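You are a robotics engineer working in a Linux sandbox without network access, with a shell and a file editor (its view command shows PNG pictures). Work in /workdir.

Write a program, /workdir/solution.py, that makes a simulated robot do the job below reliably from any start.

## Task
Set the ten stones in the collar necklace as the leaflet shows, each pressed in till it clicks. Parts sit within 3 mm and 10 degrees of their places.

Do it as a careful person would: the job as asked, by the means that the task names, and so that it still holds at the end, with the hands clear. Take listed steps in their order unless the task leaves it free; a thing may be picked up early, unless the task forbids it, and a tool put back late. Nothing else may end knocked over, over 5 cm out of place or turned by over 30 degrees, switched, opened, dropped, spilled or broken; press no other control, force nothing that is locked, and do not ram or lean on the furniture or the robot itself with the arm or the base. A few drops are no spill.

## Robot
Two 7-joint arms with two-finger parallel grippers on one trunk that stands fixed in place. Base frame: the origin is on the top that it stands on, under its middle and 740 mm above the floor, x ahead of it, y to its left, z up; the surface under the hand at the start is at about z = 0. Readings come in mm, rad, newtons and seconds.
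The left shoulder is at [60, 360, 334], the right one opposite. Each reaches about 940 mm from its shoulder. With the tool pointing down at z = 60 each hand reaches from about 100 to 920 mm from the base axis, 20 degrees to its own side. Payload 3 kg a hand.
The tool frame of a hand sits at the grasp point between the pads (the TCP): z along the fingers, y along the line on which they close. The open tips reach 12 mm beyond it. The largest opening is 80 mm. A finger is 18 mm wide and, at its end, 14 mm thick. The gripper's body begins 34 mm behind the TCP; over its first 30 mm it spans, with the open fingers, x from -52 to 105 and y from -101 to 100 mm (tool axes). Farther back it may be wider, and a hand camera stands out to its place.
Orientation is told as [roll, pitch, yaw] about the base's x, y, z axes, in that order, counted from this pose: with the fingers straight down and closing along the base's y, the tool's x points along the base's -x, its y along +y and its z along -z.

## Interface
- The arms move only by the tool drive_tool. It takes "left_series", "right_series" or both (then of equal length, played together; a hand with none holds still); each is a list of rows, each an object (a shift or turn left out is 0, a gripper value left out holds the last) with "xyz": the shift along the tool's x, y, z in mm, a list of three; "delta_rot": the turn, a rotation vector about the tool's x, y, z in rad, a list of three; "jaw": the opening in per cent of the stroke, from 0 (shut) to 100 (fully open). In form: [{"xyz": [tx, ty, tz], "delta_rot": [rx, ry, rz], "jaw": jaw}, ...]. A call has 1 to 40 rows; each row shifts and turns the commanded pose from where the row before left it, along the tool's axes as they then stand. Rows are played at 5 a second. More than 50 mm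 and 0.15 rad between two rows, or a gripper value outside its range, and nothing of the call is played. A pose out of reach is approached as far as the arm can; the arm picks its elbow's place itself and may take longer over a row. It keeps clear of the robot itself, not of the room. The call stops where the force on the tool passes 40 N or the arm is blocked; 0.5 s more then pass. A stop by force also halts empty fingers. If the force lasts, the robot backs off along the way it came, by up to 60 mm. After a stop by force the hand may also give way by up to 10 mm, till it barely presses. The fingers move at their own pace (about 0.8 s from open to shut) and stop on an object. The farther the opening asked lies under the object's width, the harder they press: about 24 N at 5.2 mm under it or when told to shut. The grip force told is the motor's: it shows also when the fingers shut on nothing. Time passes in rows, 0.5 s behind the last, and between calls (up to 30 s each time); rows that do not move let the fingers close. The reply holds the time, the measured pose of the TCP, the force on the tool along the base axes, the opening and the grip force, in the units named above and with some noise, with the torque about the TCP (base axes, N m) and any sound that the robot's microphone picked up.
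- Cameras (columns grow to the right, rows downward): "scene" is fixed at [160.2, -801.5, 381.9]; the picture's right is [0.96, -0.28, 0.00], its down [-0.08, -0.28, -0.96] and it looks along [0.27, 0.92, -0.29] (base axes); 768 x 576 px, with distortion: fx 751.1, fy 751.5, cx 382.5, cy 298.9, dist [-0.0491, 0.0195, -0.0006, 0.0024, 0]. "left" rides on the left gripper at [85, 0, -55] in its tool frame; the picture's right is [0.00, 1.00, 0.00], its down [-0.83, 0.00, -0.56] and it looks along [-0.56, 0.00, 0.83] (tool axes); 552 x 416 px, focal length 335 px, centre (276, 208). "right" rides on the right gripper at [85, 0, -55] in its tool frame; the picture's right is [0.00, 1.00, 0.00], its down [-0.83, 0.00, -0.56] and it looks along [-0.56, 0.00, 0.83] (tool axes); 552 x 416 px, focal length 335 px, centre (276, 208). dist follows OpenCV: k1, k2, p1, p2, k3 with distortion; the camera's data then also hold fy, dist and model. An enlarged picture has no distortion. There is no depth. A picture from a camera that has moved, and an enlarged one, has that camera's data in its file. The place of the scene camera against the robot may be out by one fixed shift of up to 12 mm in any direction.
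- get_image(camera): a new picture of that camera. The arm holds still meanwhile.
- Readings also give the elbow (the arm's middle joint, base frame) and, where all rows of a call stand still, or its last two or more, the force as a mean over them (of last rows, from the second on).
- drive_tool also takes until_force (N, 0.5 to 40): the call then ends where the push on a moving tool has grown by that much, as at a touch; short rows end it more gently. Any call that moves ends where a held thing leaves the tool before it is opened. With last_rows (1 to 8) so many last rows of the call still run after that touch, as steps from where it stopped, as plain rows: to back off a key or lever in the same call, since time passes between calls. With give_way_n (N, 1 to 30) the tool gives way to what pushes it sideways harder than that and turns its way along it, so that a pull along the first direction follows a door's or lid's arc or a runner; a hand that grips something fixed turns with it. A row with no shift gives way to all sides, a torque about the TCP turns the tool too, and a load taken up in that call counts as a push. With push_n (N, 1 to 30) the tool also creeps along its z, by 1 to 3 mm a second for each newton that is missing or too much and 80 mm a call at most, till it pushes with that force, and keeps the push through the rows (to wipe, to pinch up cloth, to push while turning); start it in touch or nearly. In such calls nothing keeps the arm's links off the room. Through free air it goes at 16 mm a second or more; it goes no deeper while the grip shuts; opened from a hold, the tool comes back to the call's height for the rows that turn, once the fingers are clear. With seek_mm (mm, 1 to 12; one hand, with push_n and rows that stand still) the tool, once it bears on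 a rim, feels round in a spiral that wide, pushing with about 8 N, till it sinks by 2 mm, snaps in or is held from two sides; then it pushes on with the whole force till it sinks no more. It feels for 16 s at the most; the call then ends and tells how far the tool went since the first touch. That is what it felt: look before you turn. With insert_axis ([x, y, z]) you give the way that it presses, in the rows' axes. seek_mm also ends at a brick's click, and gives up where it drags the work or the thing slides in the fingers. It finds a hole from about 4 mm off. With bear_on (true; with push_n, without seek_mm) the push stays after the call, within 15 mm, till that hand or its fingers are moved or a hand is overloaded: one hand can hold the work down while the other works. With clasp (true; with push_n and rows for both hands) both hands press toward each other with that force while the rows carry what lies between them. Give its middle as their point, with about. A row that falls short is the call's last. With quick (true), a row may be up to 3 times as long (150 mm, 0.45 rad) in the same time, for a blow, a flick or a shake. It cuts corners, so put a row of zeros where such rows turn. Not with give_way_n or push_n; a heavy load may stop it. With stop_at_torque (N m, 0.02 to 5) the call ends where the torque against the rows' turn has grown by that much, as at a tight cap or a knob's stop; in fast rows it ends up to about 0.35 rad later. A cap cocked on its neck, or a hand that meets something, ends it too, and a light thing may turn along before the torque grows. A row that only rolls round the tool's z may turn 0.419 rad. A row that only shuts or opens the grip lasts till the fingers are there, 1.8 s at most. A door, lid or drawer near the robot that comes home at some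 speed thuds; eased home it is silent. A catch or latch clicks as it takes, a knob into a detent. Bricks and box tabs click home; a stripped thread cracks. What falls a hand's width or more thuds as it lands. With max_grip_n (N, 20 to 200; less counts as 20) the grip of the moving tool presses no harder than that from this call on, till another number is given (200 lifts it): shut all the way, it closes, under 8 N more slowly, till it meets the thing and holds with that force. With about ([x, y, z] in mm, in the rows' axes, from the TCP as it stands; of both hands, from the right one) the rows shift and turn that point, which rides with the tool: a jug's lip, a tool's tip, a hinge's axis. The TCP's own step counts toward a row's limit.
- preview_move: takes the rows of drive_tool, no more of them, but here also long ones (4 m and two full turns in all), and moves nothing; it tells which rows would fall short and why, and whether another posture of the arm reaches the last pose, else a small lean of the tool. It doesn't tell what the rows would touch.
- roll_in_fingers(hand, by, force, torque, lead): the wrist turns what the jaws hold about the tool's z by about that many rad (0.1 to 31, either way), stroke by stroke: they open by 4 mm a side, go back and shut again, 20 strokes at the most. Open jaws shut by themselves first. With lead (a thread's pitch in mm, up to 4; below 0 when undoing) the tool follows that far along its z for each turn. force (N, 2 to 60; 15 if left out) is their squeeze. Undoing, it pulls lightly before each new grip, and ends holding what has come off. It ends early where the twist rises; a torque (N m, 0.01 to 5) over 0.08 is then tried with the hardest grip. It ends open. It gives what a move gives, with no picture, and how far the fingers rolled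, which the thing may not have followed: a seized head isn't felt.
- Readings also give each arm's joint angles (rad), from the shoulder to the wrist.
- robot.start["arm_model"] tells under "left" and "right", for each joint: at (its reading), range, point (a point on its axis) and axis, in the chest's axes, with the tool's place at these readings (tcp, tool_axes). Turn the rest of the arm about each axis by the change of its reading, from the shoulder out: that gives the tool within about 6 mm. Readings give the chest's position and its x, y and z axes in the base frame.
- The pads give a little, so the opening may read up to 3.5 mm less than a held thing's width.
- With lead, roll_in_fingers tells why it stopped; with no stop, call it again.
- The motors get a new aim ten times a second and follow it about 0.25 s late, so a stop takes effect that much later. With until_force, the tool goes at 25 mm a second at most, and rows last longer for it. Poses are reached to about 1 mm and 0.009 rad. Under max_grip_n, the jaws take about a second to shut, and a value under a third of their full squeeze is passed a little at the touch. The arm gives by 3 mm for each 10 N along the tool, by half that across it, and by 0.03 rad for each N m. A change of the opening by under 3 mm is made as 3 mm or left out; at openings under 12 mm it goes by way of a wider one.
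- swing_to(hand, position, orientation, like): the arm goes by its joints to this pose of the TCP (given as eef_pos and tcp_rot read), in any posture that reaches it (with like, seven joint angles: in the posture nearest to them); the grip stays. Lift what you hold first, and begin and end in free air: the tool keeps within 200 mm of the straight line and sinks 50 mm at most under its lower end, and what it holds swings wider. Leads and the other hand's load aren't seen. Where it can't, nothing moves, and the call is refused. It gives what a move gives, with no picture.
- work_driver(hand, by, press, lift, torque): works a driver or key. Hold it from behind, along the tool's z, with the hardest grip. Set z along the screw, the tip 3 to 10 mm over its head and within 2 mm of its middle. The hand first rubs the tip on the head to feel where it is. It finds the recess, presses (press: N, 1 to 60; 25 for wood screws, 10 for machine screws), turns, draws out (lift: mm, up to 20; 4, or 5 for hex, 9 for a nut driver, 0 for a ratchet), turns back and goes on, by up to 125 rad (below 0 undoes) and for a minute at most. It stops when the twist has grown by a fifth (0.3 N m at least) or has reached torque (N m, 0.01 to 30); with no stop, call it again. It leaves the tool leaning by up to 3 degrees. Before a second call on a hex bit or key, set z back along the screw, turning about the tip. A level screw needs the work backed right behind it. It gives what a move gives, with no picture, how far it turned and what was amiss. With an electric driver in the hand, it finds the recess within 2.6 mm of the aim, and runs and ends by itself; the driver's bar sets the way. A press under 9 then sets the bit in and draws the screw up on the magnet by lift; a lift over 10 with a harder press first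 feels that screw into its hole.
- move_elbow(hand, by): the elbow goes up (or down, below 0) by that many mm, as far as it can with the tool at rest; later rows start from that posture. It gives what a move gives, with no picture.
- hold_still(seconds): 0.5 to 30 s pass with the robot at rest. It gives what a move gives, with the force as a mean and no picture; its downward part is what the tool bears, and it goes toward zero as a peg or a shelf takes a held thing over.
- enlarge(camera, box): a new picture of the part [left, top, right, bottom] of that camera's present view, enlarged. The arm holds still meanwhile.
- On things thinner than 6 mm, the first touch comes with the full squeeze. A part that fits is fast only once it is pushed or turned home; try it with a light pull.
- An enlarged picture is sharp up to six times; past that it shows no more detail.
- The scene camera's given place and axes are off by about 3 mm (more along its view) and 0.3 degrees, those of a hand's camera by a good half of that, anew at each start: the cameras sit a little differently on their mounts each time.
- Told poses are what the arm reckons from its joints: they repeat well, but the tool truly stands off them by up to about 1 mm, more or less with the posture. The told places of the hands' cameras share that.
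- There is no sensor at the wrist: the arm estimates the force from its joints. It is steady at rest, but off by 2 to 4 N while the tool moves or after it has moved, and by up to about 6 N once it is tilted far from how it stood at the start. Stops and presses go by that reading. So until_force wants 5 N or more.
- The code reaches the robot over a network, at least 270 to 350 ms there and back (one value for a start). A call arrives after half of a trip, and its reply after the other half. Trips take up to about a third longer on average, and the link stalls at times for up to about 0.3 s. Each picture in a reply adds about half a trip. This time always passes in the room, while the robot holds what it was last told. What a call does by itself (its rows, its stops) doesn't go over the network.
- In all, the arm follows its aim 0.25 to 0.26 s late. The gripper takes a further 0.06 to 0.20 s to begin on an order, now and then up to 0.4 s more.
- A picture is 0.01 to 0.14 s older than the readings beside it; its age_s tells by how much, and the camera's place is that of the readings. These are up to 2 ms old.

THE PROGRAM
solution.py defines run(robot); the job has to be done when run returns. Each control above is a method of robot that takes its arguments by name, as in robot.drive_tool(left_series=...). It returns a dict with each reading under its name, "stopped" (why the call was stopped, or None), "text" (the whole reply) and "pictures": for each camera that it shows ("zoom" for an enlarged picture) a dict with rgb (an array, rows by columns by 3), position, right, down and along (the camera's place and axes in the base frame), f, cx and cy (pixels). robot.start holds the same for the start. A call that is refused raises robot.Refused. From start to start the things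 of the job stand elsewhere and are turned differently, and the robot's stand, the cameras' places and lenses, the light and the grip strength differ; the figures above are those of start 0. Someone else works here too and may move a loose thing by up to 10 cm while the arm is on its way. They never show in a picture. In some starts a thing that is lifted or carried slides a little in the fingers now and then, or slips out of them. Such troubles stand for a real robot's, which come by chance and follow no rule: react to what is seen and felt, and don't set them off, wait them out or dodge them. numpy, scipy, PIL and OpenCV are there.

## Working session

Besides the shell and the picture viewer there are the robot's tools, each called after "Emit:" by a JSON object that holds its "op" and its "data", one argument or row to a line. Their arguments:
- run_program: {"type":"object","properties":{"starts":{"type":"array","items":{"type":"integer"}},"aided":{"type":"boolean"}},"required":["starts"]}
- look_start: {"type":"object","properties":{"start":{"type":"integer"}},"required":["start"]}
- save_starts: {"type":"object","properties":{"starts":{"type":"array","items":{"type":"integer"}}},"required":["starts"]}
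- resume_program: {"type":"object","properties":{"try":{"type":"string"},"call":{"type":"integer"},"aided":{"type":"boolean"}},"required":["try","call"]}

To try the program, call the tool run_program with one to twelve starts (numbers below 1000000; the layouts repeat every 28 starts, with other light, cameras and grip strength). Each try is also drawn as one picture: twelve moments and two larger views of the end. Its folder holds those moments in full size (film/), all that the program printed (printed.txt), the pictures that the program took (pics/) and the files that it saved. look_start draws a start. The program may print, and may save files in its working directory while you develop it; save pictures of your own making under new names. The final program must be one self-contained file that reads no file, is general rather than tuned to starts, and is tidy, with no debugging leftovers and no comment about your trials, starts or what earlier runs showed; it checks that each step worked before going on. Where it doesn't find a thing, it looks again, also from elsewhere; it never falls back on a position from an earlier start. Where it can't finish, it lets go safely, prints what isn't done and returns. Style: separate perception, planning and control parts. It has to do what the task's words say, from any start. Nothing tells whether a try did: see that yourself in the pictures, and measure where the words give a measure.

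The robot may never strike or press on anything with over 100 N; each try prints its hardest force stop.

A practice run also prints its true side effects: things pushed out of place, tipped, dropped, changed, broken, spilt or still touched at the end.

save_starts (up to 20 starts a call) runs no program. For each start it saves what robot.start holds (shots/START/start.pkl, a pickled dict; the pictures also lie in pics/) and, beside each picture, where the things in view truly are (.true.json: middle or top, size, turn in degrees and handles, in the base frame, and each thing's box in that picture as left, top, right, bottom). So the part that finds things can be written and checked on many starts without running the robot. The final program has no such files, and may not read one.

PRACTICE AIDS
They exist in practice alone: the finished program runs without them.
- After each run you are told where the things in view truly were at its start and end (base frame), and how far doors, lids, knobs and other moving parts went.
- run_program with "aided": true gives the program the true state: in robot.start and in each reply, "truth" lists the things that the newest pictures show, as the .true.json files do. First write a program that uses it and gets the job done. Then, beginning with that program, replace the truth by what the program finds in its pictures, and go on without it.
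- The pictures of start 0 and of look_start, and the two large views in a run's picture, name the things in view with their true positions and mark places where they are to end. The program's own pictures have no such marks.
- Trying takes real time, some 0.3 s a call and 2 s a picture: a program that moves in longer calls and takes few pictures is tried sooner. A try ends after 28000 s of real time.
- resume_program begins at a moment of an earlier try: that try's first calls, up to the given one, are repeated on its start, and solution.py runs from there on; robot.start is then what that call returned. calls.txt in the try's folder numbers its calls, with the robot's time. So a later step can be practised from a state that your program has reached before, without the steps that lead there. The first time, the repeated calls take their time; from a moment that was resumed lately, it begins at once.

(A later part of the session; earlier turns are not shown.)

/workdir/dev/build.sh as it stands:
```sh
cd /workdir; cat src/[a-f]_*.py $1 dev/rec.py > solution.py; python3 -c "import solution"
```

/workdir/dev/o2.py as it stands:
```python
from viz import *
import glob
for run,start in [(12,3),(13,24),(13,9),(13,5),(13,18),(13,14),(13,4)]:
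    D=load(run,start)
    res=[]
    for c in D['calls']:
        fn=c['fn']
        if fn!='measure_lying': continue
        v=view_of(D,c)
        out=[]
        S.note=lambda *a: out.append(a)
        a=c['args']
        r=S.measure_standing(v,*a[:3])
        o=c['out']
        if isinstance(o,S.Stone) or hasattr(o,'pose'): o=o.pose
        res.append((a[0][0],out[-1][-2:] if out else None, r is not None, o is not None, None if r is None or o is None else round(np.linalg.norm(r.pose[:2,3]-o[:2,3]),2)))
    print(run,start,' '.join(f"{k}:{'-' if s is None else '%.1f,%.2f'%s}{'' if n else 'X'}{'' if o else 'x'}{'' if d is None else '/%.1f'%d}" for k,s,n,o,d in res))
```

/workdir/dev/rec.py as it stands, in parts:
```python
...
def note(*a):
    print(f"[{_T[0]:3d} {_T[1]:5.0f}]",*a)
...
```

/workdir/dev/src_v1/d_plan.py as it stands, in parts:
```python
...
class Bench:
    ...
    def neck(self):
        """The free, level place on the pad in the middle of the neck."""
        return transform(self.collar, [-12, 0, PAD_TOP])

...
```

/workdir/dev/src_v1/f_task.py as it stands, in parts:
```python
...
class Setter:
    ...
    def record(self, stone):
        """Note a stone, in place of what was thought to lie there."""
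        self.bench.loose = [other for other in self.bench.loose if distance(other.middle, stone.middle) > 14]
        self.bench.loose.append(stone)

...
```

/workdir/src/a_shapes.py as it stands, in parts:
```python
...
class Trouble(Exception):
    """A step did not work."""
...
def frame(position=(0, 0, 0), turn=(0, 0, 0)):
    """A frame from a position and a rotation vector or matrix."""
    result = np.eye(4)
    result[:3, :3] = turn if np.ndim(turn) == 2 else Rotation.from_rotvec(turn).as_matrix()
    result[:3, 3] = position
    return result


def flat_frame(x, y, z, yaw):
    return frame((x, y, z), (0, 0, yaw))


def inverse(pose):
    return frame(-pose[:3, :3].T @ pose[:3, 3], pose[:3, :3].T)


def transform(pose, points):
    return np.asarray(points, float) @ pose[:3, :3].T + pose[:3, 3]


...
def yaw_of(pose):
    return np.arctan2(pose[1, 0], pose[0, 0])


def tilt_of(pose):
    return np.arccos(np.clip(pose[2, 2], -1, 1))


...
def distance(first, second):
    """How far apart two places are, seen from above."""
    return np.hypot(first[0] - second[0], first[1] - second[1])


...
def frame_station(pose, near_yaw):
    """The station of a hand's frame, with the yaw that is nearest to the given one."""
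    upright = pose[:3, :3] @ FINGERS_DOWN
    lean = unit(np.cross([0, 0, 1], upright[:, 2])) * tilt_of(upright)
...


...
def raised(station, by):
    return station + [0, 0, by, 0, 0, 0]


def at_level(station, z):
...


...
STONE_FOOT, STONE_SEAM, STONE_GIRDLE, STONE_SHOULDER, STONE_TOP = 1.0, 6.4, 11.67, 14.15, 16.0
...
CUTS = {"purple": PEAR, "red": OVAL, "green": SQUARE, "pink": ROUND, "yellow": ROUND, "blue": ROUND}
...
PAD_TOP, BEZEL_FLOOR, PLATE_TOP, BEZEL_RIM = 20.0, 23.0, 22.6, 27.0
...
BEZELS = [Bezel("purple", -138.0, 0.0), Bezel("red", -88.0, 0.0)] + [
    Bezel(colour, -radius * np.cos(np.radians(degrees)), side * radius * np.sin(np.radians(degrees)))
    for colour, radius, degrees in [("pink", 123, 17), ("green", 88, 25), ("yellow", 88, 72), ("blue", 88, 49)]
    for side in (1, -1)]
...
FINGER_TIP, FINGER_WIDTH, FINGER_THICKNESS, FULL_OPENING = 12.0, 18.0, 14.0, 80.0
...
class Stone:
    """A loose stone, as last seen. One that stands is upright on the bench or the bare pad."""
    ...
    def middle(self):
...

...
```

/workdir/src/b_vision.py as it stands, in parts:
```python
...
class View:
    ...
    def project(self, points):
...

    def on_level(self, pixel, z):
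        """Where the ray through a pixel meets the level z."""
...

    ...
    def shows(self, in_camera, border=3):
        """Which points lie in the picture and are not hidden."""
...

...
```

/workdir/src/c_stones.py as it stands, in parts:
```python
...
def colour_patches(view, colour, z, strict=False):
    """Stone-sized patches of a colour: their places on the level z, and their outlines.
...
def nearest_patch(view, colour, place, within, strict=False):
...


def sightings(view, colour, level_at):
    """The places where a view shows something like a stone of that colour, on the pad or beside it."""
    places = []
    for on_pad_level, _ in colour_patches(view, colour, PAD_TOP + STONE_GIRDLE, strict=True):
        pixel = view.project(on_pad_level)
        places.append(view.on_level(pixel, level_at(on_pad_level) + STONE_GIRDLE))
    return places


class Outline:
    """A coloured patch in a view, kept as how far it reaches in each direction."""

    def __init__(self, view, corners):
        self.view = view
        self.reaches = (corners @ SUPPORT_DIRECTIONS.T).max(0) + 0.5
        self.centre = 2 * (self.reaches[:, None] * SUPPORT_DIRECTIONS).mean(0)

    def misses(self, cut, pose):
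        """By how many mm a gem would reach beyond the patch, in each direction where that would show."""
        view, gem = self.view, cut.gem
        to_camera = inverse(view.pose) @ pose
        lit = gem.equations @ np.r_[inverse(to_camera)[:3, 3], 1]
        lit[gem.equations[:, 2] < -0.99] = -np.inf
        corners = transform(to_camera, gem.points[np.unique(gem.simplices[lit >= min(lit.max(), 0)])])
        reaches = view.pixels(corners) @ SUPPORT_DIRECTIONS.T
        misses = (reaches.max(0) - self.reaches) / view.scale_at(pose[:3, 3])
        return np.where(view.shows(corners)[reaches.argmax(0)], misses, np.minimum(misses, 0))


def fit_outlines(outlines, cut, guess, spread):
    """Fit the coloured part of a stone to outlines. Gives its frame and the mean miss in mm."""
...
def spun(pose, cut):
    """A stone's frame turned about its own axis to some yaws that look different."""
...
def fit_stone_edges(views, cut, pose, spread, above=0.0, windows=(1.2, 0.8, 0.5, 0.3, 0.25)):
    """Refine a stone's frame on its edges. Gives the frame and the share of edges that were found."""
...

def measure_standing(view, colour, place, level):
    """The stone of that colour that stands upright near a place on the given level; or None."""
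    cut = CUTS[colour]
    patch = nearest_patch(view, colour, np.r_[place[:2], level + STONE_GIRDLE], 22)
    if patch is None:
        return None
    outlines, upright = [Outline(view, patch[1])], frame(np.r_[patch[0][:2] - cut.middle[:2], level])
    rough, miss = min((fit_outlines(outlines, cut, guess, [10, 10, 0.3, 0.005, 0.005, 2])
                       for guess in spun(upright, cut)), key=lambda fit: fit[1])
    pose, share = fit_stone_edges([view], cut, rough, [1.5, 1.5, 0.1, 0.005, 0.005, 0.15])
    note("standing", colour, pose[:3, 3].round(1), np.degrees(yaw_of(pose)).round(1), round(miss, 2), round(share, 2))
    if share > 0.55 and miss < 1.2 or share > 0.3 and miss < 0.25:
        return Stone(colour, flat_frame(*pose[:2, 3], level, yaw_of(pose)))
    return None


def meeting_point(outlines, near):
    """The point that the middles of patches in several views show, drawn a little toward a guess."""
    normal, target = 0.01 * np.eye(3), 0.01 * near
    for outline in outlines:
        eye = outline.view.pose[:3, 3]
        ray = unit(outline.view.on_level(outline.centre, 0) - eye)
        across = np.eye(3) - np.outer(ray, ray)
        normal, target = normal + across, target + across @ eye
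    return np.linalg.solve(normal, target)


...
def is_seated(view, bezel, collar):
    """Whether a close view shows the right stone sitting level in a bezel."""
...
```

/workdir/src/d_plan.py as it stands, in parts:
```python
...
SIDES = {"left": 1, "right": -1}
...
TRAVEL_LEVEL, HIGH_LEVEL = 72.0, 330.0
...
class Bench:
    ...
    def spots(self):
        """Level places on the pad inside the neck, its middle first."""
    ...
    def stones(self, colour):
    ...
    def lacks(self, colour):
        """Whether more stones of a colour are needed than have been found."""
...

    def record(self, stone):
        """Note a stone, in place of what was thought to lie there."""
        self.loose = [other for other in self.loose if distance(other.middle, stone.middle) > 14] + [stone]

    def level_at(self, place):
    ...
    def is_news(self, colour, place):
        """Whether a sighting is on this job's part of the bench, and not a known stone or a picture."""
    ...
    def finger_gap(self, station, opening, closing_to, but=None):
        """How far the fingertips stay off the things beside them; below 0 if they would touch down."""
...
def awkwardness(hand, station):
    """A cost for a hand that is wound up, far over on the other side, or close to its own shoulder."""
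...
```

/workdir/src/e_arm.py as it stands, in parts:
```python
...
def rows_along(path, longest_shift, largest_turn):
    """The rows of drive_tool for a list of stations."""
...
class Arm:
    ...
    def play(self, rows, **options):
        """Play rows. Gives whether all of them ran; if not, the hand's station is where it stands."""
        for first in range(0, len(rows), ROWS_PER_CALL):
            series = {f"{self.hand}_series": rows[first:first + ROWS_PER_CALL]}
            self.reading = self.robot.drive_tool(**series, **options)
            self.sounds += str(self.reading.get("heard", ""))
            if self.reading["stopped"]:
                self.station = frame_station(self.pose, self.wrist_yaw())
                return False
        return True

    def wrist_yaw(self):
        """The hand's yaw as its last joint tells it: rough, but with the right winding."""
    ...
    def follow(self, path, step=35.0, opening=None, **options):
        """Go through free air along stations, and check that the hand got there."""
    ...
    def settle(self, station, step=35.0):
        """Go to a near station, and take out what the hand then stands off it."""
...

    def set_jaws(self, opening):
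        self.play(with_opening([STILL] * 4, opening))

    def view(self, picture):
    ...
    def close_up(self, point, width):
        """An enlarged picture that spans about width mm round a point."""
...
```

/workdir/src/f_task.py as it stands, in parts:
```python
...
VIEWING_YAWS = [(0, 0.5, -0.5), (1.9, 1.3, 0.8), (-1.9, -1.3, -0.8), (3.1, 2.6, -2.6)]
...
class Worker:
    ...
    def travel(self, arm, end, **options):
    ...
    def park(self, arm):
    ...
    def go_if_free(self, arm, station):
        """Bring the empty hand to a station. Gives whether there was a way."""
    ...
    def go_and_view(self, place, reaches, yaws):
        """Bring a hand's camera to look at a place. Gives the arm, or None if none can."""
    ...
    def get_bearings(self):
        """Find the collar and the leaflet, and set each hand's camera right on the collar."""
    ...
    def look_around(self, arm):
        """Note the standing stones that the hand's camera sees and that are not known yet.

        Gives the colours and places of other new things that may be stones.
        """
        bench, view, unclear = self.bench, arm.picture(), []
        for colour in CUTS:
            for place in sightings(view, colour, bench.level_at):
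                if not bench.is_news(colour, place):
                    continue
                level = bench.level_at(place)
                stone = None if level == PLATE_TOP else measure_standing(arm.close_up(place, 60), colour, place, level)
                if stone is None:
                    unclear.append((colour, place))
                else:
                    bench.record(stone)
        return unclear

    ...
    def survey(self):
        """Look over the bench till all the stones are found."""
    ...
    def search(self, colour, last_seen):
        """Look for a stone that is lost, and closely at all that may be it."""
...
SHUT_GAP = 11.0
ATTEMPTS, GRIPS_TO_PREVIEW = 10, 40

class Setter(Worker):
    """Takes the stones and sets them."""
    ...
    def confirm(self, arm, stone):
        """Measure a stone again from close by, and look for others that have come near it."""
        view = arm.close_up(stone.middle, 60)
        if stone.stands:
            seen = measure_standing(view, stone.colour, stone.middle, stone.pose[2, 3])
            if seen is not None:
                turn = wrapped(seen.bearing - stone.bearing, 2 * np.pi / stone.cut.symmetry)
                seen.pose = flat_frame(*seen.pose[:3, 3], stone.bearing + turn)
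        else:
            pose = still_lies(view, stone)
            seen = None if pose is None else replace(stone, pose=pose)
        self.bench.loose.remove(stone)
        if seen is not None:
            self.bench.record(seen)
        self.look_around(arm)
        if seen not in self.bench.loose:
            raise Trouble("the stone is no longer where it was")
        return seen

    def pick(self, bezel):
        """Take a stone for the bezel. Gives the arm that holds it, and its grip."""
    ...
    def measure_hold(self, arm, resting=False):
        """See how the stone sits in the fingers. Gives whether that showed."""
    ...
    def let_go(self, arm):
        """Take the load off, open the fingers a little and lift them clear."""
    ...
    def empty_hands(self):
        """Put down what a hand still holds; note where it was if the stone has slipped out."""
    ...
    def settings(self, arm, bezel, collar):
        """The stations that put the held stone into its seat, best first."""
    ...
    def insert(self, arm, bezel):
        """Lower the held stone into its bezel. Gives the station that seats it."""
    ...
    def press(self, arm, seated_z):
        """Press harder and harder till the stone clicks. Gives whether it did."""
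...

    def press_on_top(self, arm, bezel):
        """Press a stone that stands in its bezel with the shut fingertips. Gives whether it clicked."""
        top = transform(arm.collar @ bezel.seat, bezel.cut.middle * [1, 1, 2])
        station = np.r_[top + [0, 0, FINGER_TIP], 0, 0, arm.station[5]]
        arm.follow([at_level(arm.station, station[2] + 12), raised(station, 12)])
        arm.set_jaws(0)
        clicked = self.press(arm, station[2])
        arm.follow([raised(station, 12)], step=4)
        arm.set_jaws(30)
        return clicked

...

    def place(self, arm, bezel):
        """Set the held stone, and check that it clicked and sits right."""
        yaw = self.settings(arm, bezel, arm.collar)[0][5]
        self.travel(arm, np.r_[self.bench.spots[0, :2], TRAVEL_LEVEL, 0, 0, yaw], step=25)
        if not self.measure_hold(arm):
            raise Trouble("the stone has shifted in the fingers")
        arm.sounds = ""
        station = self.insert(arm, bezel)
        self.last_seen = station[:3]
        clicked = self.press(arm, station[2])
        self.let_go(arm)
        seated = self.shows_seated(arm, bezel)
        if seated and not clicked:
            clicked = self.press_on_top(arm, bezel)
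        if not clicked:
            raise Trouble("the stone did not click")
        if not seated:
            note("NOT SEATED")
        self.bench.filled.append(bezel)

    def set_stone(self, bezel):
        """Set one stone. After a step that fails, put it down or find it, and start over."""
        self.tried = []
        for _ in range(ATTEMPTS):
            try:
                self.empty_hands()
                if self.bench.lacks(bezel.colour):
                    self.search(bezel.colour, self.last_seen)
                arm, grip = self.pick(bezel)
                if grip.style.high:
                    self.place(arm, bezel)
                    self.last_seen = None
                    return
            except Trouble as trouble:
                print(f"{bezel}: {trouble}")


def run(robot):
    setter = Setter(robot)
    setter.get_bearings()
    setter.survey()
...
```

View /tmp/a.png

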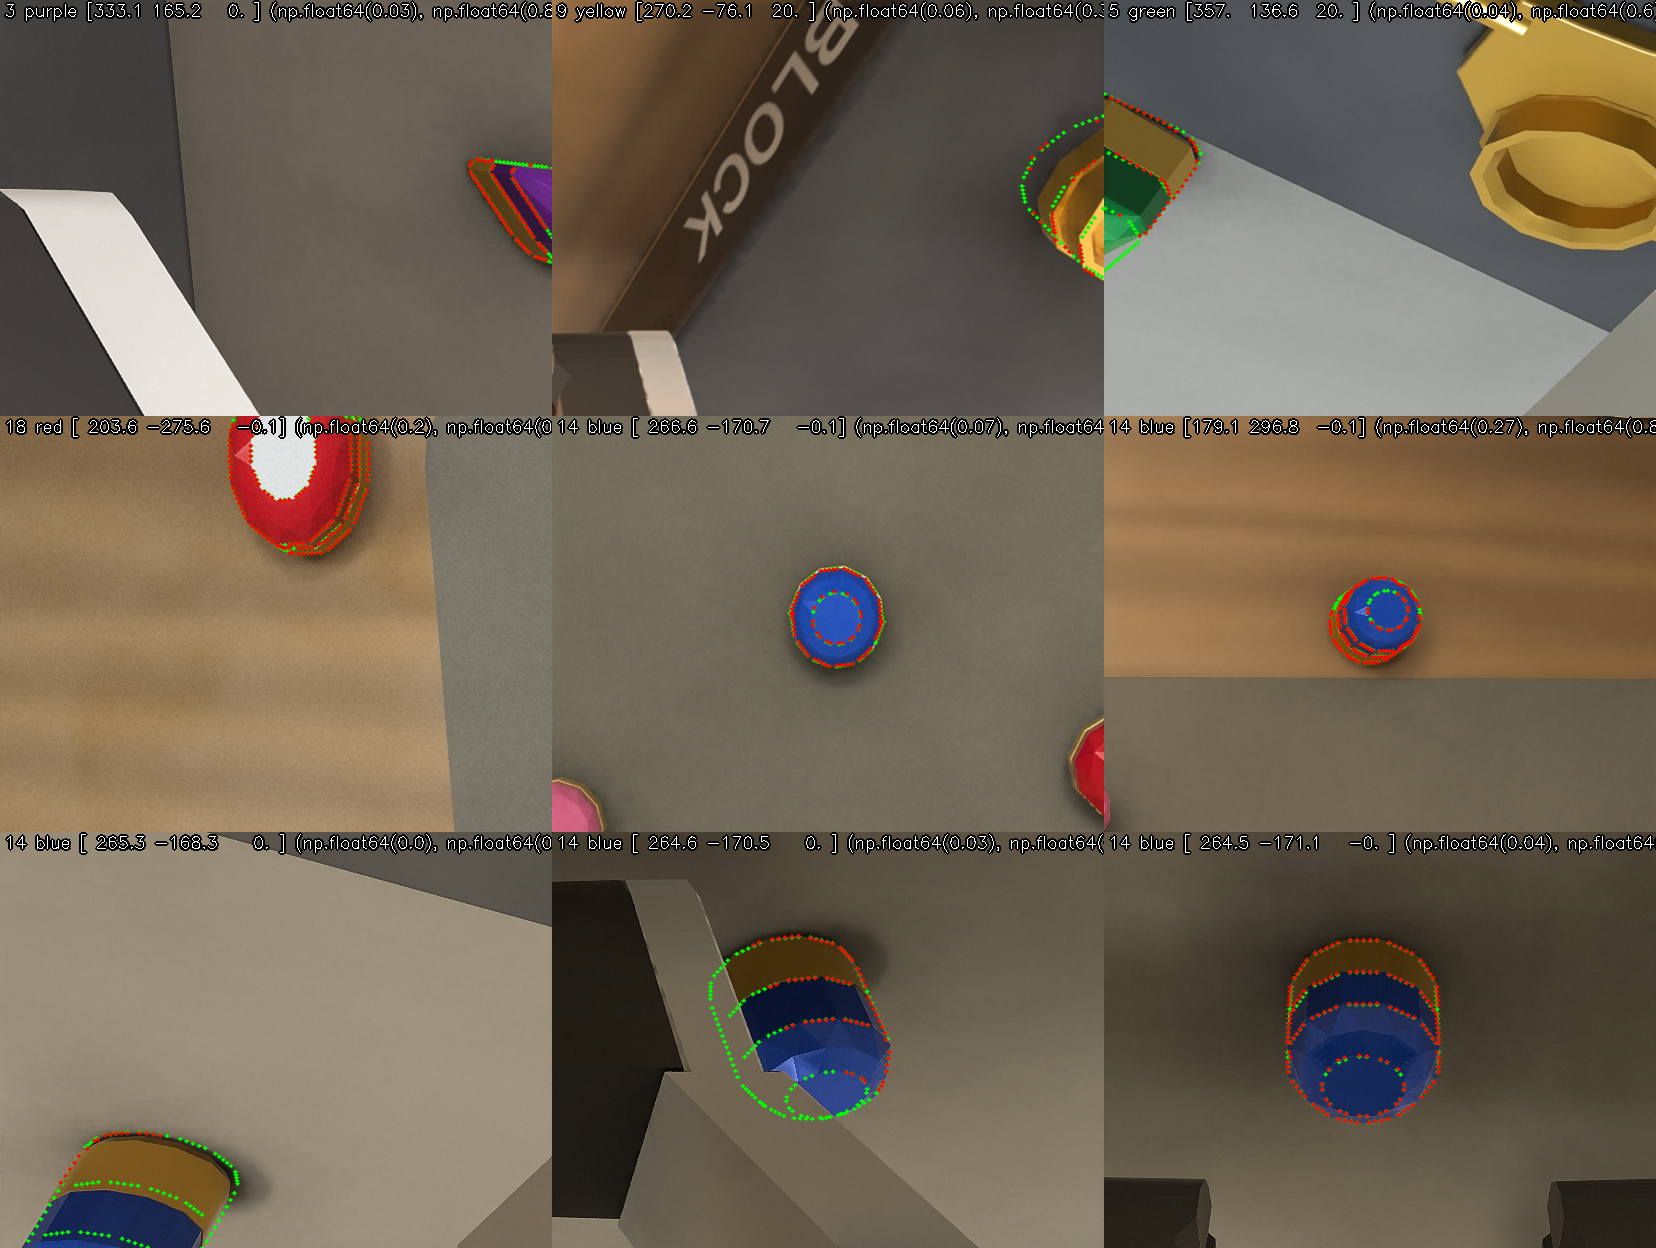

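```bash
cd /workdir && python3 - <<'EOF'
import re
p='src/c_stones.py'; s=open(p).read()
old=s[s.index('def sightings('):s.index('class Outline:')]
new='''def sightings(view, colour, level_at):
    """The things in a view that look like a stone of that colour, each as a list of the places where
    it may stand: along one ray there can be one on the pad and one beyond its edge."""
    things = []
    for high, _ in colour_patches(view, colour, PAD_TOP + STONE_GIRDLE, strict=True):
        low = view.on_level(view.project(high), STONE_GIRDLE)
        places = [np.r_[high[:2], level_at(high)]] if level_at(high) > 0 else []
        things.append(places + [np.r_[low[:2], 0]] if level_at(low) == 0 or not places else places)
    return things


'''
s=s.replace(old,new)
old=s[s.index('def measure_standing('):s.index('def meeting_point(')]
new='''def fit_standing(view, colour, place):
    """The frame of an upright stone near a place, on its level, and how well it fits; 0 if it does not."""
    cut = CUTS[colour]
    patch = nearest_patch(view, colour, place + [0, 0, STONE_GIRDLE], 22)
    if patch is None:
        return None, 0.0
    outlines, upright = [Outline(view, patch[1])], frame(np.r_[patch[0][:2] - cut.middle[:2], place[2]])
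    rough, miss = min((fit_outlines(outlines, cut, guess, [10, 10, 0.3, 0.005, 0.005, 2])
                       for guess in spun(upright, cut)), key=lambda fit: fit[1])
    pose, share = fit_stone_edges([view], cut, rough, [1.5, 1.5, 0.1, 0.005, 0.005, 0.15])
    in_sight = view.shows(transform(inverse(view.pose) @ pose, cut.gem.points[len(cut.seam):])).mean()
    note("standing", colour, pose[:3, 3].round(1), np.degrees(yaw_of(pose)).round(1), round(in_sight, 2), round(miss, 2), round(share, 2))
    fits = in_sight > 0.7 and (share > 0.55 and miss < 1.2 or share > 0.4 and miss < 0.25)
    return flat_frame(*pose[:2, 3], place[2], yaw_of(pose)), share * fits


def measure_standing(view, colour, places):
    """The stone of that colour that stands upright at about one of some places; or None."""
    pose, share = max((fit_standing(view, colour, place) for place in places), key=lambda fit: fit[1])
    return Stone(colour, pose) if share > 0 else None


'''
s=s.replace(old,new)
open(p,'w').write(s)
p='src/f_task.py'; s=open(p).read()
old=s[s.index('            for place in sightings(view'):s.index('        return unclear')]
new='''            for places in sightings(view, colour, bench.level_at):
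                if not all(bench.is_news(colour, place) for place in places):
                    continue
                gems = [place + [0, 0, STONE_GIRDLE] for place in places]
                level = [place for place in places if place[2] != PLATE_TOP]
                stone = measure_standing(arm.close_up(gems[0], 60), colour, level) if level else None
                if stone is None:
                    unclear += [(colour, gem) for gem in gems]
                else:
                    bench.record(stone)
'''
s=s.replace(old,new)
s=s.replace("seen = measure_standing(view, stone.colour, stone.middle, stone.pose[2, 3])","seen = measure_standing(view, stone.colour, [np.r_[stone.middle[:2], stone.pose[2, 3]]])")
open(p,'w').write(s)
EOF
sh dev/build.sh && cd dev && sed -i 's/r=S.measure_standing(v,\*a\[:3\])/r=S.measure_standing(v,a[0],[np.r_[a[1][:2],a[2]]])/; s/out\[-1\]\[-2:\]/out[-1][-3:]/; s/%.1f,%.2f/%.1f,%.1f,%.2f/' o2.py && python3 o2.py | cut -c1-700
```

```text
12 3 r:1.0,0.1,0.88/0.0 g:1.0,0.1,0.72/0.1 g:0.4,0.1,0.88X p:1.0,0.1,0.91/0.0 p:1.0,0.2,0.75/0.0 y:1.0,0.3,0.82/0.0 b:1.0,0.2,0.84/0.0 p:1.0,0.1,0.77/0.0 b:1.0,0.2,0.75/0.0 p:0.1,0.0,0.85Xx y:1.0,0.4,0.67/0.0 p:1.0,0.1,0.58/0.0 p:1.0,0.0,0.93/0.0 r:1.0,0.1,0.92/0.0 p:1.0,0.1,0.93/0.0 p:1.0,0.1,0.87/0.0 g:1.0,0.1,0.84/0.0 g:1.0,0.1,0.88/0.0 y:1.0,0.1,0.87/0.0 y:1.0,0.2,0.88/0.0 b:1.0,0.1,0.95/0.0 b:1.0,0.1,0.94/0.0
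13 24 r:1.0,0.1,0.58/0.0 g:1.0,0.9,0.41Xx b:1.0,0.1,0.50/0.0 g:1.0,1.0,0.45Xx p:1.0,0.1,0.81/0.0 y:1.0,0.5,0.92/0.0 g:1.0,0.3,0.59/0.0 p:1.0,0.3,0.86/0.0 b:1.0,0.2,0.85/0.1 p:1.0,0.5,0.85/0.0 g:0.6,0.2,0.26Xx y:1.0,0.3,0.83/0.1 p:1.0,1.9,0.37Xx g:1.0,0.4,0.71/0.1 r:1.0,0.2,0.82/0.0 p:-Xx p:-Xx r:1.0,0.2,0.80/0.0 p:1.0,0.1,0.94/0.1 r:1.0,0.1,0.97/0.0 p:1.0,0.1,0.93/0.0 p:1.0,0.1,0.95/0.0 g:-Xx g:1.0,0.3,0.78/0.1 y:1.0,4.3,0.33Xx g:1.0,2.4,0.20Xx g:1.0,4.2,0.13Xx g:1.0,0.1,0.86/0.0 y:1.0,0.7,1.00/0.0 y:1.0,0.7,0.97/0.1 b:1.0,0.1,0.89/0.0 b:1.0,0.1,0.94/0.0
13 9 p:1.0,0.1,0.78/0.0 g:1.0,0.2,0.64/0.0 y:1.0,0.7,0.82/0.0 b:1.0,0.1,0.77/0.0 g:1.0,0.2,0.67/0.0 p:1.0,0.1,0.80/0.0 y:1.0,0.4,0.88/0.0 b:1.0,0.1,0.61/0.0 r:1.0,0.3,0.86/0.0 p:1.0,0.1,0.75/0.0 p:1.0,0.1,0.95/0.0 r:1.0,0.1,0.89/0.0 r:1.0,0.1,0.90/0.0 p:-Xx p:1.0,0.1,0.85/0.0 p:1.0,0.1,0.91/0.0 y:0.1,0.1,0.35Xx p:1.0,0.1,0.95/0.0 g:1.0,0.1,0.86/0.0 g:1.0,0.1,0.82/0.0 y:1.0,1.6,0.18Xx
13 5 p:1.0,0.2,0.92/0.0 r:1.0,0.1,0.87/0.0 p:1.0,0.1,0.65/0.0 y:1.0,0.2,0.77/0.2 g:1.0,0.1,0.61/0.1 p:1.0,0.1,0.79/0.0 y:1.0,0.5,0.81/0.0 b:1.0,0.1,0.92/0.0 g:1.0,0.3,0.73/0.0 b:1.0,0.2,0.81/0.0 p:1.0,0.1,0.94/0.0 p:-Xx p:0.8,0.0,0.81/0.2 p:1.0,0.1,0.96/0.0 y:0.9,1.6,0.27Xx y:1.0,4.5,0.18Xx y:0.7,1.4,0.29Xx y:1.0,2.4,0.21Xx y:1.0,2.1,0.18Xx y:1.0,2.3,0.15Xx y:0.4,1.6,0.19Xx y:0.9,1.6,0.18Xx y:1.0,2.2,0.11Xx y:1.0,2.4,0.36Xx y:1.0,1.9,0.28Xx y:1.0,2.4,0.50Xx y:1.0,2.5,0.22Xx p:1.0,0.1,0.84/0.0 y:0.0,0.0,0.05Xx y:1.0,2.3,0.20Xx y:1.0,2.0,0.22Xx y:0.0,1.1,0.15Xx y:1.0,2.4,0.32Xx y:1.0,2.5,0.19Xx y:1.0,1.8,0.29Xx y:1.0,1.9,0.27Xx y:1.0,2.6,0.23Xx y:1.0,2.1,0.20Xx y:1.0,2.7,0.19Xx y:1.0,2.0,0.16X
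13 18 r:0.6,0.2,0.93Xx g:1.0,0.1,0.63/0.0 y:1.0,0.6,0.86/0.0 b:1.0,0.1,0.80/0.0 p:1.0,0.1,0.82/0.0 p:1.0,0.1,0.71/0.0 y:1.0,0.3,0.79/0.0 r:1.0,0.3,0.90/0.0 p:1.0,0.3,0.83/0.0 g:1.0,0.3,0.74/0.0 b:1.0,0.1,0.82/0.0 p:1.0,0.1,0.94/0.0 r:1.0,0.1,0.92/0.0 p:-Xx p:1.0,0.1,0.85/0.0 p:1.0,0.0,0.93/0.0 y:0.9,2.3,0.26Xx p:1.0,0.1,0.91/0.0 g:1.0,0.2,0.88/0.0 g:1.0,0.1,0.90/0.0 y:1.0,0.1,0.89/0.0 y:1.0,0.8,0.99/0.0 b:1.0,0.0,0.97/0.0
13 14 r:1.0,0.1,0.73/0.0 g:0.9,0.1,0.78/0.0 p:1.0,0.1,0.57/0.0 y:1.0,0.4,0.78/0.0 b:1.0,0.1,0.75/0.1 g:1.0,0.1,0.78/0.0 p:1.0,0.1,0.87/0.0 y:1.0,0.3,0.78/0.0 p:1.0,0.4,0.95/0.0 b:1.0,0.3,0.81/0.0 p:1.0,0.1,0.93/0.1 r:1.0,0.1,0.86/0.0 p:1.0,0.1,0.90/0.0 p:1.0,0.0,0.89/0.0 p:1.0,0.0,0.87/0.0 b:0.0,0.0,0.75Xx g:1.0,0.1,0.84/0.0 b:0.3,0.0,0.97X g:1.0,0.1,0.90/0.0 y:1.0,0.7,0.92/0.1 y:1.0,0.6,0.92/0.1 b:1.0,0.0,0.92/0.0
13 4 g:1.0,0.1,0.78/0.0 p:1.0,0.1,0.87/0.0 y:1.0,1.0,0.84/0.0 y:1.0,0.2,0.77/0.0 p:1.0,0.1,0.86/0.0 p:1.0,0.1,0.77/0.0 b:1.0,0.2,0.87/0.0 r:1.0,0.3,0.84/0.1 g:1.0,0.3,0.75/0.0 b:1.0,0.2,0.69/0.0 p:1.0,0.1,0.96/0.0 r:1.0,0.1,0.92/0.0 p:1.0,0.0,0.90/0.0 p:1.0,0.0,0.94/0.0 g:1.0,0.1,0.89/0.0 g:1.0,0.1,0.87/0.0 y:1.0,0.1,0.96/0.0 y:1.0,0.2,0.91/0.0 p:0.0,0.0,0.29Xx b:1.0,0.1,0.97/0.0 b:1.0,0.2,0.94/0.0
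```

```bash
cd /workdir && python3 - <<'EOF'
p='src/f_task.py'; s=open(p).read()
old=s[s.index('    def press_on_top('):]
new='''    def place(self, arm, bezel):
        """Set the held stone, and check that it clicked and sits right."""
        yaw = self.settings(arm, bezel, arm.collar)[0][5]
        self.travel(arm, np.r_[self.bench.spots[0, :2], TRAVEL_LEVEL, 0, 0, yaw], step=25)
        if not self.measure_hold(arm):
            raise Trouble("the stone has shifted in the fingers")
        arm.sounds = ""
        station = self.insert(arm, bezel)
        self.last_seen = station[:3]
        clicked = self.press(arm, station[2])
        self.let_go(arm)
        if not clicked:
            self.press_on_top(bezel)
        elif not (self.shows_seated(arm, bezel) or self.looks_seated(bezel)):
            raise Trouble("the stone clicked but is not in its bezel")

    def press_on_top(self, bezel):
        """Press a stone that stands in its bezel home with the shut fingertips."""
        if not self.looks_seated(bezel):
            raise Trouble("the stone does not stand in its bezel")
        for hand, yaw in pressing_ways(self.bench, bezel):
            arm = self.arms[hand]
            station = pressing_station(arm.collar, bezel, yaw)
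            if self.go_if_free(arm, raised(station, 30)):
                arm.set_jaws(0)
                arm.settle(raised(station, 6), step=6)
                arm.sounds = ""
                clicked = self.press(arm, station[2])
                arm.follow([raised(station, 25)], step=4)
                arm.set_jaws(30)
                if not self.shows_seated(arm, bezel):
                    raise Trouble("the stone has come out of its bezel")
                if not clicked:
                    print(f"{bezel}: pressed hard and sitting level, but no click was heard")
                return
        raise Trouble("no hand can press the stone")

    # ---- checking

    def shows_seated(self, arm, bezel):
        middle = transform(arm.collar @ bezel.seat, bezel.cut.middle)
        return is_seated(arm.close_up(middle, 50), bezel, arm.collar)

    def looks_seated(self, bezel):
        """Whether a close look from one side or another shows the right stone in a bezel."""
        middle = transform(self.bench.collar @ bezel.seat, bezel.cut.middle)
        arms = (self.go_and_view(middle, (170, 260), yaws) for yaws in VIEWING_YAWS[:3])
        return any(self.shows_seated(arm, bezel) for arm in arms if arm is not None)

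    def review(self):
        """Look at the whole collar, and count a bezel as empty again if its stone is not in it."""
        middle = transform(self.bench.collar, [-75, 0, BEZEL_RIM])
        arm = self.go_and_view(middle, (230, 280), VIEWING_YAWS[0])
        doubtful = [bezel for bezel in self.bench.filled if arm is None or not self.shows_seated(arm, bezel)]
        for bezel in doubtful:
            if not self.looks_seated(bezel):
                self.bench.filled.remove(bezel)

    # ---- the whole job

    def try_to_set(self, bezel):
        """One go at a bezel. Gives whether its stone is set, and not just fetched to the neck."""
        self.empty_hands()
        if self.bench.lacks(bezel.colour):
            self.search(bezel.colour, self.last_seen)
        fallen_in = self.bench.stone_in(bezel)
        if fallen_in is not None:
            self.bench.loose.remove(fallen_in)
            self.press_on_top(bezel)
            return True
        arm, grip = self.pick(bezel)
        if grip.style.high:
            self.place(arm, bezel)
        return grip.style.high

    def set_stone(self, bezel):
        """Set one stone. After a step that fails, put it down or find it, and start over."""
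        self.tried = []
        for _ in range(ATTEMPTS):
            try:
                if self.try_to_set(bezel):
                    self.bench.filled.append(bezel)
                    self.last_seen = None
                    return
            except Trouble as trouble:
                print(f"{bezel}: {trouble}")

    def set_all(self):
        self.get_bearings()
        self.survey()
        for _ in range(ROUNDS):
            for bezel in self.bench.empty:
                note("-----", bezel)
                self.set_stone(bezel)
            self.empty_hands()
            self.review()
            if not self.bench.empty:
                return

    def withdraw(self, arm):
        """Put down what a hand holds, right where it is if need be, and take the hand away."""
        try:
            self.empty_hands()
            self.park(arm)
        except Trouble:
            if arm.held is not None:
                arm.lower_to_touch()
                self.let_go(arm)
            arm.follow([raised(arm.station, 60)], step=10)


def run(robot):
    setter = Setter(robot)
    try:
        setter.set_all()
    except Trouble as trouble:
        print(f"The job is broken off: {trouble}")
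    for arm in setter.arms.values() if setter.bench is not None else ():
        try:
            setter.withdraw(arm)
        except Trouble as trouble:
            print(f"The {arm.hand} hand is not withdrawn: {trouble}")
    missing = BEZELS if setter.bench is None else setter.bench.empty
    print("Not set: " + ", ".join(map(str, missing)) if missing else "All ten stones are set.")
'''
s=s.replace(old,new)
s=s.replace("ATTEMPTS, GRIPS_TO_PREVIEW = 10, 40","ROUNDS, ATTEMPTS, GRIPS_TO_PREVIEW = 2, 10, 40")
open(p,'w').write(s)

p='src/e_arm.py'; s=open(p).read()
s=s.replace('''    def set_jaws(self''','''    def lower_to_touch(self):
        self.play(rows_along([self.station, at_level(self.station, FINGER_TIP)], 3, 0.14), until_force=8)
        self.station = frame_station(self.pose, self.wrist_yaw())

    def set_jaws(self''')
s=s.replace('''            self.reading = self.robot.drive_tool(**series, **options)
''','''            try:
                self.reading = self.robot.drive_tool(**series, **options)
            except self.robot.Refused as refusal:
                self.station = frame_station(self.pose, self.wrist_yaw())
                raise Trouble(f"the {self.hand} hand's move is refused: {refusal}") from refusal
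''')
open(p,'w').write(s)

p='src/d_plan.py'; s=open(p).read()
s=s.replace('''    def record(self, stone):''','''    def stone_in(self, bezel):
        """The loose stone of a bezel's colour that has come to stand in it; or None."""
        seat = transform(self.collar, bezel.seat[:3, 3])
        return next((stone for stone in self.stones(bezel.colour) if tilt_of(stone.pose) < 0.15
                     and distance(stone.pose[:3, 3], seat) < 2.5 and stone.pose[2, 3] < BEZEL_RIM - 0.7), None)

    def record(self, stone):''')
s=s.rstrip('\n')+'''


def pressing_station(collar, bezel, yaw):
    """The station at which the shut fingertips rest on a stone that is set."""
    top = transform(collar @ bezel.seat, [*bezel.cut.middle[:2], bezel.cut.table[0, 2]])
    return np.r_[top + [0, 0, FINGER_TIP], 0, 0, yaw]


def pressing_ways(bench, bezel):
    """Hands and yaws to press on a stone with, best first: those that keep off the set stones."""
    def cost(way):
        station = pressing_station(bench.collar, bezel, way[1])
        return awkwardness(way[0], station) + 0.5 * max(3 - bench.finger_gap(station, 0, 0), 0)

    return sorted(product(SIDES, np.radians(np.arange(-90, 91, 15))), key=cost)
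'''
open(p,'w').write(s)
EOF
sh dev/build.sh && echo ok
```

```text
ok
```

Emit:
{"op": "run_program", "data": {
  "starts": [18,24]
}}

```text
start 18: the program ran to its end; ended at 514 s after 377 calls; force stops 0; side effects: none; picture: runs/015_start18/film.png
truly, at the start (base frame, mm): oval stone middle [202.0, -275.0, 8.0], turned 73.0 degrees; pear stone middle [353.0, 269.0, 8.0], turned -14.0 degrees; square stone middle [178.0, 205.0, 8.0], turned 38.0 degrees; round stone middle [281.0, -111.0, 8.0], turned 93.0 degrees; round stone middle [322.0, 331.0, 8.0], turned 0.0 degrees; round stone middle [67.0, -53.0, 8.0], turned 56.0 degrees; square stone middle [414.0, -123.0, 8.0], turned -38.0 degrees; round stone middle [181.0, 342.0, 8.0], turned 128.0 degrees; round stone middle [458.0, -70.0, 8.0], turned -112.0 degrees; round stone middle [292.0, 254.0, 8.0], turned -132.0 degrees; leaflet middle [610.0, 31.0, 133.0], turned -88.0 degrees; sealed paste carton middle [640.0, 460.0, 45.0], turned -86.0 degrees
truly, at the end (base frame, mm): oval stone middle [257.0, 60.0, 31.0], turned -90.0 degrees; pear stone middle [211.0, 60.0, 31.0], turned -90.0 degrees; square stone middle [265.0, 97.0, 31.0], turned 0.0 degrees; round stone middle [287.0, 126.0, 31.0], turned 60.0 degrees; round stone middle [318.0, 144.0, 31.0], turned -61.0 degrees; round stone middle [227.0, 24.0, 31.0], turned -30.0 degrees; square stone middle [265.0, 23.0, 31.0], turned 1.0 degrees; round stone middle [181.0, 342.0, 8.0], turned 128.0 degrees; round stone middle [318.0, -24.0, 31.0], turned -120.0 degrees; round stone middle [227.0, 96.0, 31.0], turned 150.0 degrees; sealed paste carton middle [640.0, 460.0, 45.0], turned -86.0 degrees
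nd can get at
right blue stone: there is no such stone that a hand can get at
right blue stone: there is no such stone that a hand can get at
right blue stone: there is no such stone that a hand can get at
[310   504] seated middle purple stone [-0.26 -0.24  1.1 ] [-0.1  0.4 -0.3] 0.92 0.95
[311   504] seated middle red stone [ 0.21 -0.24  0.34] [-0.  -0.2  0.1] 0.74 0.97
[312   504] seated left pink stone [-0.06 -0.33  0.84] [ 0.1 -0.1 -0.3] 0.78 0.98
[313   504] seated right pink stone [-0.21 -0.04  0.99] [ 0.1 -0.1  0.9] 0.94 0.98
[314   504] seated left green stone [ 0.28 -0.16  0.1 ] [ 0.4 -0.1  0.3] 0.8 0.98
[315   504] seated right green stone [ 0.26 -0.27  0.15] [-0.  -0.1  1. ] 0.83 0.99
[316   504] seated left yellow stone [ 0.26 -0.2   0.43] [ 0.2 -0.6 -0.9] 0.84 0.94
[317   504] seated right yellow stone [ 0.02 -0.17  0.5 ] [-0.2 -0.4 -0.1] 0.86 0.97
[318   504] seated left blue stone [ 0.1  -0.2   0.41] [ 0.3 -0.1  0.2] 0.87 0.98
Not set: right blue stone
#########################################################################################################################################################################################################################################################################################################################################################################################################################################################################################################################################################################################################################################################################################################################################################################################################################################################################################################################################################################################################################################################################################################################################################################################################################################################################################################################################################################################################################################################################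################################################################################### real 344 cpu 44

start 24: the program ran to its end; ended at 585 s after 418 calls; force stops 0; side effects: none; picture: runs/015_start24/film.png
truly, at the start (base frame, mm): oval stone middle [304.0, -204.0, 8.0], turned -127.0 degrees; pear stone middle [113.0, 202.0, 8.0], turned -174.0 degrees; square stone middle [142.0, 78.0, 8.0], turned 177.0 degrees; round stone middle [332.0, -144.0, 8.0], turned -12.0 degrees; round stone middle [435.0, 270.0, 8.0], turned 177.0 degrees; round stone middle [96.0, 67.0, 8.0], turned 42.0 degrees; square stone middle [445.0, 101.0, 8.0], turned -85.0 degrees; round stone middle [124.0, 155.0, 8.0], turned 160.0 degrees; round stone middle [227.0, -130.0, 8.0], turned -37.0 degrees; round stone middle [262.0, 286.0, 8.0], turned -46.0 degrees; leaflet middle [587.0, 23.0, 133.0], turned -85.0 degrees; sealed paste carton middle [640.0, 460.0, 45.0], turned -86.0 degrees
truly, at the end (base frame, mm): oval stone middle [257.0, 60.0, 31.0], turned -90.0 degrees; pear stone middle [211.0, 60.0, 31.0], turned -90.0 degrees; square stone middle [265.0, 97.0, 31.0], turned 90.0 degrees; round stone middle [287.0, -6.0, 31.0], turned -90.0 degrees; round stone middle [318.0, 144.0, 31.0], turned 150.0 degrees; round stone middle [227.0, 96.0, 31.0], turned -31.0 degrees; square stone middle [265.0, 23.0, 31.0], turned -90.0 degrees; round stone middle [287.0, 127.0, 31.0], turned 90.0 degrees; round stone middle [318.0, -24.0, 31.0], turned 30.0 degrees; round stone middle [227.0, 24.0, 31.0], turned -121.0 degrees; sealed paste carton middle [640.0, 460.0, 45.0], turned -86.0 degrees
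press 5.5 0.59 [0.01 0.17] [-3.1, -4.3, 15.9] snap
[336   570] seated right blue stone [-0.54  0.1   0.57] [-0.2 -0.1 -1.3] 0.94 0.99
[339   574] seated middle purple stone [-0.59  0.03  1.13] [0.1 0.9 0. ] 0.91 0.95
[340   574] seated middle red stone [-0.01 -0.    0.07] [ 0.2 -0.  -0.5] 0.8 0.97
[341   574] seated left pink stone [-0.32 -0.12  0.83] [ 0.3 -0.1 -1.6] 0.75 0.98
[342   574] seated right pink stone [-0.46  0.07  0.92] [-0.1  0.2  0.2] 0.9 0.98
[343   574] seated left green stone [ 0.09 -0.02 -0.08] [-0.1 -0.1  0.2] 0.77 0.98
[344   574] seated right green stone [ 0.03 -0.07 -0.05] [-0.1  0.2 -0.2] 0.84 0.98
[345   574] seated left yellow stone [0.28 0.11 0.18] [ 0.3 -1.1 -0.5] 0.89 0.92
[346   574] seated right yellow stone [ 0.09 -0.12  0.18] [-0.6 -0.7  0.2] 0.93 0.93
[347   574] seated left blue stone [-0.09  0.15  0.19] [0.8 0.1 1.6] 0.89 0.99
[348   574] seated right blue stone [-0.12 -0.09  0.27] [-0.5 -0.2 -0.6] 0.94 0.99
All ten stones are set.
##########################################################################################################################################################################################################################################################################################################################################################################################################################################################################################################################################################################################################################################################################################################################################################################################################################################################################################################################################################################################################################################################################################################################################################################################################################################################################################################################################################################################################################################################################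################################################################################## real 487 cpu 149
```

```bash
cd /workdir && grep -v -e '####' runs/015_start18/printed.txt | awk '/----- right blue/{f=1} f' | cut -c1-200 | head -30; echo; grep -v -e '####' -e ' pv ' runs/015_start24/printed.txt | grep -v -e ' held ' -e ' press ' -e ' seated ' -e 'hover' -e '>>  snap' | cut -c1-220 | head -90
```

```text
[295   459] ----- right blue stone
right blue stone: there is no such stone that a hand can get at
right blue stone: there is no such stone that a hand can get at
right blue stone: there is no such stone that a hand can get at
right blue stone: there is no such stone that a hand can get at
right blue stone: there is no such stone that a hand can get at
right blue stone: there is no such stone that a hand can get at
right blue stone: there is no such stone that a hand can get at
right blue stone: there is no such stone that a hand can get at
right blue stone: there is no such stone that a hand can get at
right blue stone: there is no such stone that a hand can get at
[300   482] seated middle purple stone [-0.29 -0.24  1.2 ] [-0.1  0.5 -0.3] 0.92 0.95
[301   482] seated middle red stone [ 0.08 -0.22  0.38] [ 0.1 -0.1 -0. ] 0.74 0.97
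[302   482] seated left pink stone [-0.09 -0.33  0.81] [ 0.1 -0.2 -0.2] 0.8 0.98
[303   482] seated right pink stone [-0.28 -0.09  1.1 ] [-0.1  0.2  0.4] 0.93 0.98
[304   482] seated left green stone [ 0.14 -0.25  0.22] [-0.1 -0.1 -0.1] 0.82 0.97
[305   482] seated right green stone [ 0.21 -0.23  0.22] [ 0.1 -0.1  1. ] 0.81 0.98
[306   482] seated left yellow stone [ 0.32 -0.17  0.4 ] [ 0.2 -0.6 -0.8] 0.84 0.94
[307   482] seated right yellow stone [ 0.09 -0.15  0.48] [-0.1 -0.5  0.4] 0.88 0.97
[308   482] seated left blue stone [ 0.06 -0.18  0.33] [0.3 0.1 0.3] 0.89 0.98
[308   482] ----- right blue stone
right blue stone: there is no such stone that a hand can get at
right blue stone: there is no such stone that a hand can get at
right blue stone: there is no such stone that a hand can get at
right blue stone: there is no such stone that a hand can get at
right blue stone: there is no such stone that a hand can get at
right blue stone: there is no such stone that a hand can get at
right blue stone: there is no such stone that a hand can get at
right blue stone: there is no such stone that a hand can get at
right blue stone: there is no such stone that a hand can get at

[  8    16] collar [348.  56.] 0.0 leaflet [494.  14.] 5.0
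[ 32    44] calibration share 0.94
[ 32    44] calibrated left 4 [345.31  60.01] 0.25 [ 0.65  0.87 -0.56] [ 3.4  4.4 -4.5]
[ 57    77] calibration share 0.9
[ 57    77] calibrated right 4 [345.26  58.34] 0.02 [ 1.13 -0.73  0.61] [3.2 3.5 0.5]
[ 61    84] standing red [ 303.9 -205.    -0.1] 142.9 1.0 0.13 0.6
[ 62    84] standing green [444.4 100.2  -0. ] 5.5 0.75 0.09 0.61
[ 63    84] standing blue [ 332.1 -145.2   -0. ] 17.2 1.0 0.11 0.53
[ 69    96] standing pink [262.1 285.2   0. ] 17.1 1.0 0.09 0.77
[ 70    96] standing yellow [435.2 270.6   0.1] -2.6 1.0 0.52 0.9
[ 78   110] standing green [141.4  77.9  -0.2] -3.2 1.0 0.31 0.68
[ 79   110] standing pink [95.4 67.5 -0.1] 10.8 1.0 0.23 0.78
[ 80   110] standing blue [124.3 156.2  -0.1] 8.6 1.0 0.15 0.87
[ 87   124] standing purple [112.3 207.2  -0.2] -83.4 1.0 0.49 0.85
[ 88   124] standing yellow [ 228.  -128.9   -0.1] 23.9 1.0 0.23 0.86
[ 88   124] ----- middle purple stone
[ 90   130] grip right [112.25 207.15  18.8    0.     0.     1.42] 18.4 32 4.76 4 
[ 94   137] standing purple [188.4 237.6  -0.3] -76.1 0.85 0.08 0.77
middle purple stone: the stone is no longer where it was
[ 95   141] swing refused
[ 95   141] swing refused
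[ 95   141] grip right [188.37 237.65  18.8    0.     0.     1.81] 19.0 33 3.75 4 
[ 97   144] standing purple [188.5 237.4  -0.2] -75.7 1.0 0.11 0.91
[101   151] gap 16.8 width 19.0 force 43.1
[111   166] entry [209.4   60.18  42.38   0.    -0.     3.14] short 1.32 [0.3  0.12] [-0.5, -2.6, 6.5]
[116   173] ----- middle red stone
[121   185] grip left [ 303.89 -205.03   18.8     0.      0.     -1.3 ] 23.1 37 2.79 4 
[123   191] standing red [ 304.8 -204.    -0.3] 143.1 1.0 0.09 0.94
[127   198] gap 21.6 width 23.1 force 43.1
[136   211] entry [257.72  59.96  41.66   0.    -0.    -0.65] short 1.74 [ 0.08 -0.06] [0.0, -0.1, 2.5]
[141   218] ----- left pink stone
[144   226] grip right [95.42 67.49 18.8   0.    0.    1.5 ] 16.4 30 1.12 4 
[146   232] standing pink [96.5 65.6 -0. ] 14.6 1.0 0.06 0.88
[150   239] gap 15.2 width 16.4 force 42.9
[159   252] entry [226.85  95.48  41.23   0.01   0.     0.28] short 1.57 [0.05 0.02] [0.0, -3.0, 5.7]
[164   259] ----- right pink stone
[167   264] grip right [262.13 285.21  18.8    0.     0.     1.61] 16.4 30 2.41 4 
[169   267] standing pink [263.4 283.9   0.2] 14.3 1.0 0.05 0.92
[173   274] gap 15.2 width 16.4 force 42.6
[182   288] entry [226.72  23.64  41.91   0.01   0.     0.25] short 1.09 [-0.02  0.16] [-0.6, -1.9, 7.6]
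[187   295] ----- left green stone
[188   297] grip right [141.41  77.92  18.8    0.     0.     2.3 ] 21.2 35 2.0 4 
[190   301] standing green [142.   76.5  -0.4] -3.0 1.0 0.1 0.83
[194   308] gap 20.0 width 21.2 force 43.1
[203   322] entry [263.66  95.04  43.76   0.01  -0.02   0.79] short 0.84 [0.74 0.86] [2.9, 1.5, -0.2]
[209   331] ----- right green stone
[212   369] grip left [448.43 100.61  14.     0.     0.     0.1 ] 18.0 24 4.21 4 Style(pitch=0.0, along=4, side=0, high=False)
[214   373] standing green [445.1 100.5  -0. ] 4.9 0.71 0.01 0.74
[218   381] gap 17.0 width 18.0 force 43.3
[222   389] put down [336.97  58.97  34.34   0.     0.    -0.  ] tilt 0.01
[228   398] grip left [333.26  58.46  38.8    0.     0.    -0.77] 21.2 35 0.93 4 
[230   401] standing green [332.8  57.7  20. ] 0.7 1.0 0.05 0.89
[234   408] gap 20.0 width 21.2 force 42.9
[243   419] entry [265.75  23.8   42.47   0.     0.01  -0.78] short 0.63 [ 0.35 -0.4 ] [-0.1, -1.8, 3.2]
[248   427] ----- left yellow stone
[250   430] grip left [435.22 270.63  18.8    0.     0.     0.08] 16.9 31 2.37 4 
[252   434] standing yellow [435.2 270.1   0.5] -2.1 1.0 0.78 0.97
[256   441] gap 14.7 width 16.9 force 43.0
[265   454] entry [318.29 144.21  41.33   0.     0.01  -0.36] short 0.47 [-0.69 -0.01] [-2.2, -3.4, 2.4]
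[269   459] ----- right yellow stone
[270   461] grip left [ 228.   -128.93   18.8     0.      0.     -1.42] 16.4 30 1.07 4 
[272   464] standing yellow [ 227.5 -130.     0.3] -5.7 1.0 0.77 0.86
[276   472] gap 15.2 width 16.4 force 43.0
[285   485] entry [319.26 -23.31  41.65   0.     0.    -0.24] short 1.65 [-0.06  0.01] [-1.2, -0.1, 7.2]
[290   492] ----- left blue stone
[294   502] grip right [124.32 156.22  18.8    0.     0.     1.72] 17.0 31 1.39 4 
[296   508] standing blue [125.2 154.   -0.2] 9.5 1.0 0.09 0.91
[300   516] gap 15.4 width 17.0 force 42.8
[309   529] entry [286.25 125.5   41.03  -0.     0.01   0.53] short 1.17 [0.15 0.5 ] [1.8, -2.9, 4.5]
[314   536] ----- right blue stone
[316   540] grip right [ 332.13 -145.21   18.8     0.      0.      1.09] 16.4 30 0.33 4 
[318   543] standing blue [ 332.9 -145.9    0.1] 17.3 1.0 0.04 0.94
[322   550] gap 15.2 width 16.4 force 42.4
[331   563] entry [286.99  -6.57  41.41  -0.     0.    -0.27] short 1.69 [0.01 0.37] [0.5, 0.3, 3.8]
All ten stones are set.
```

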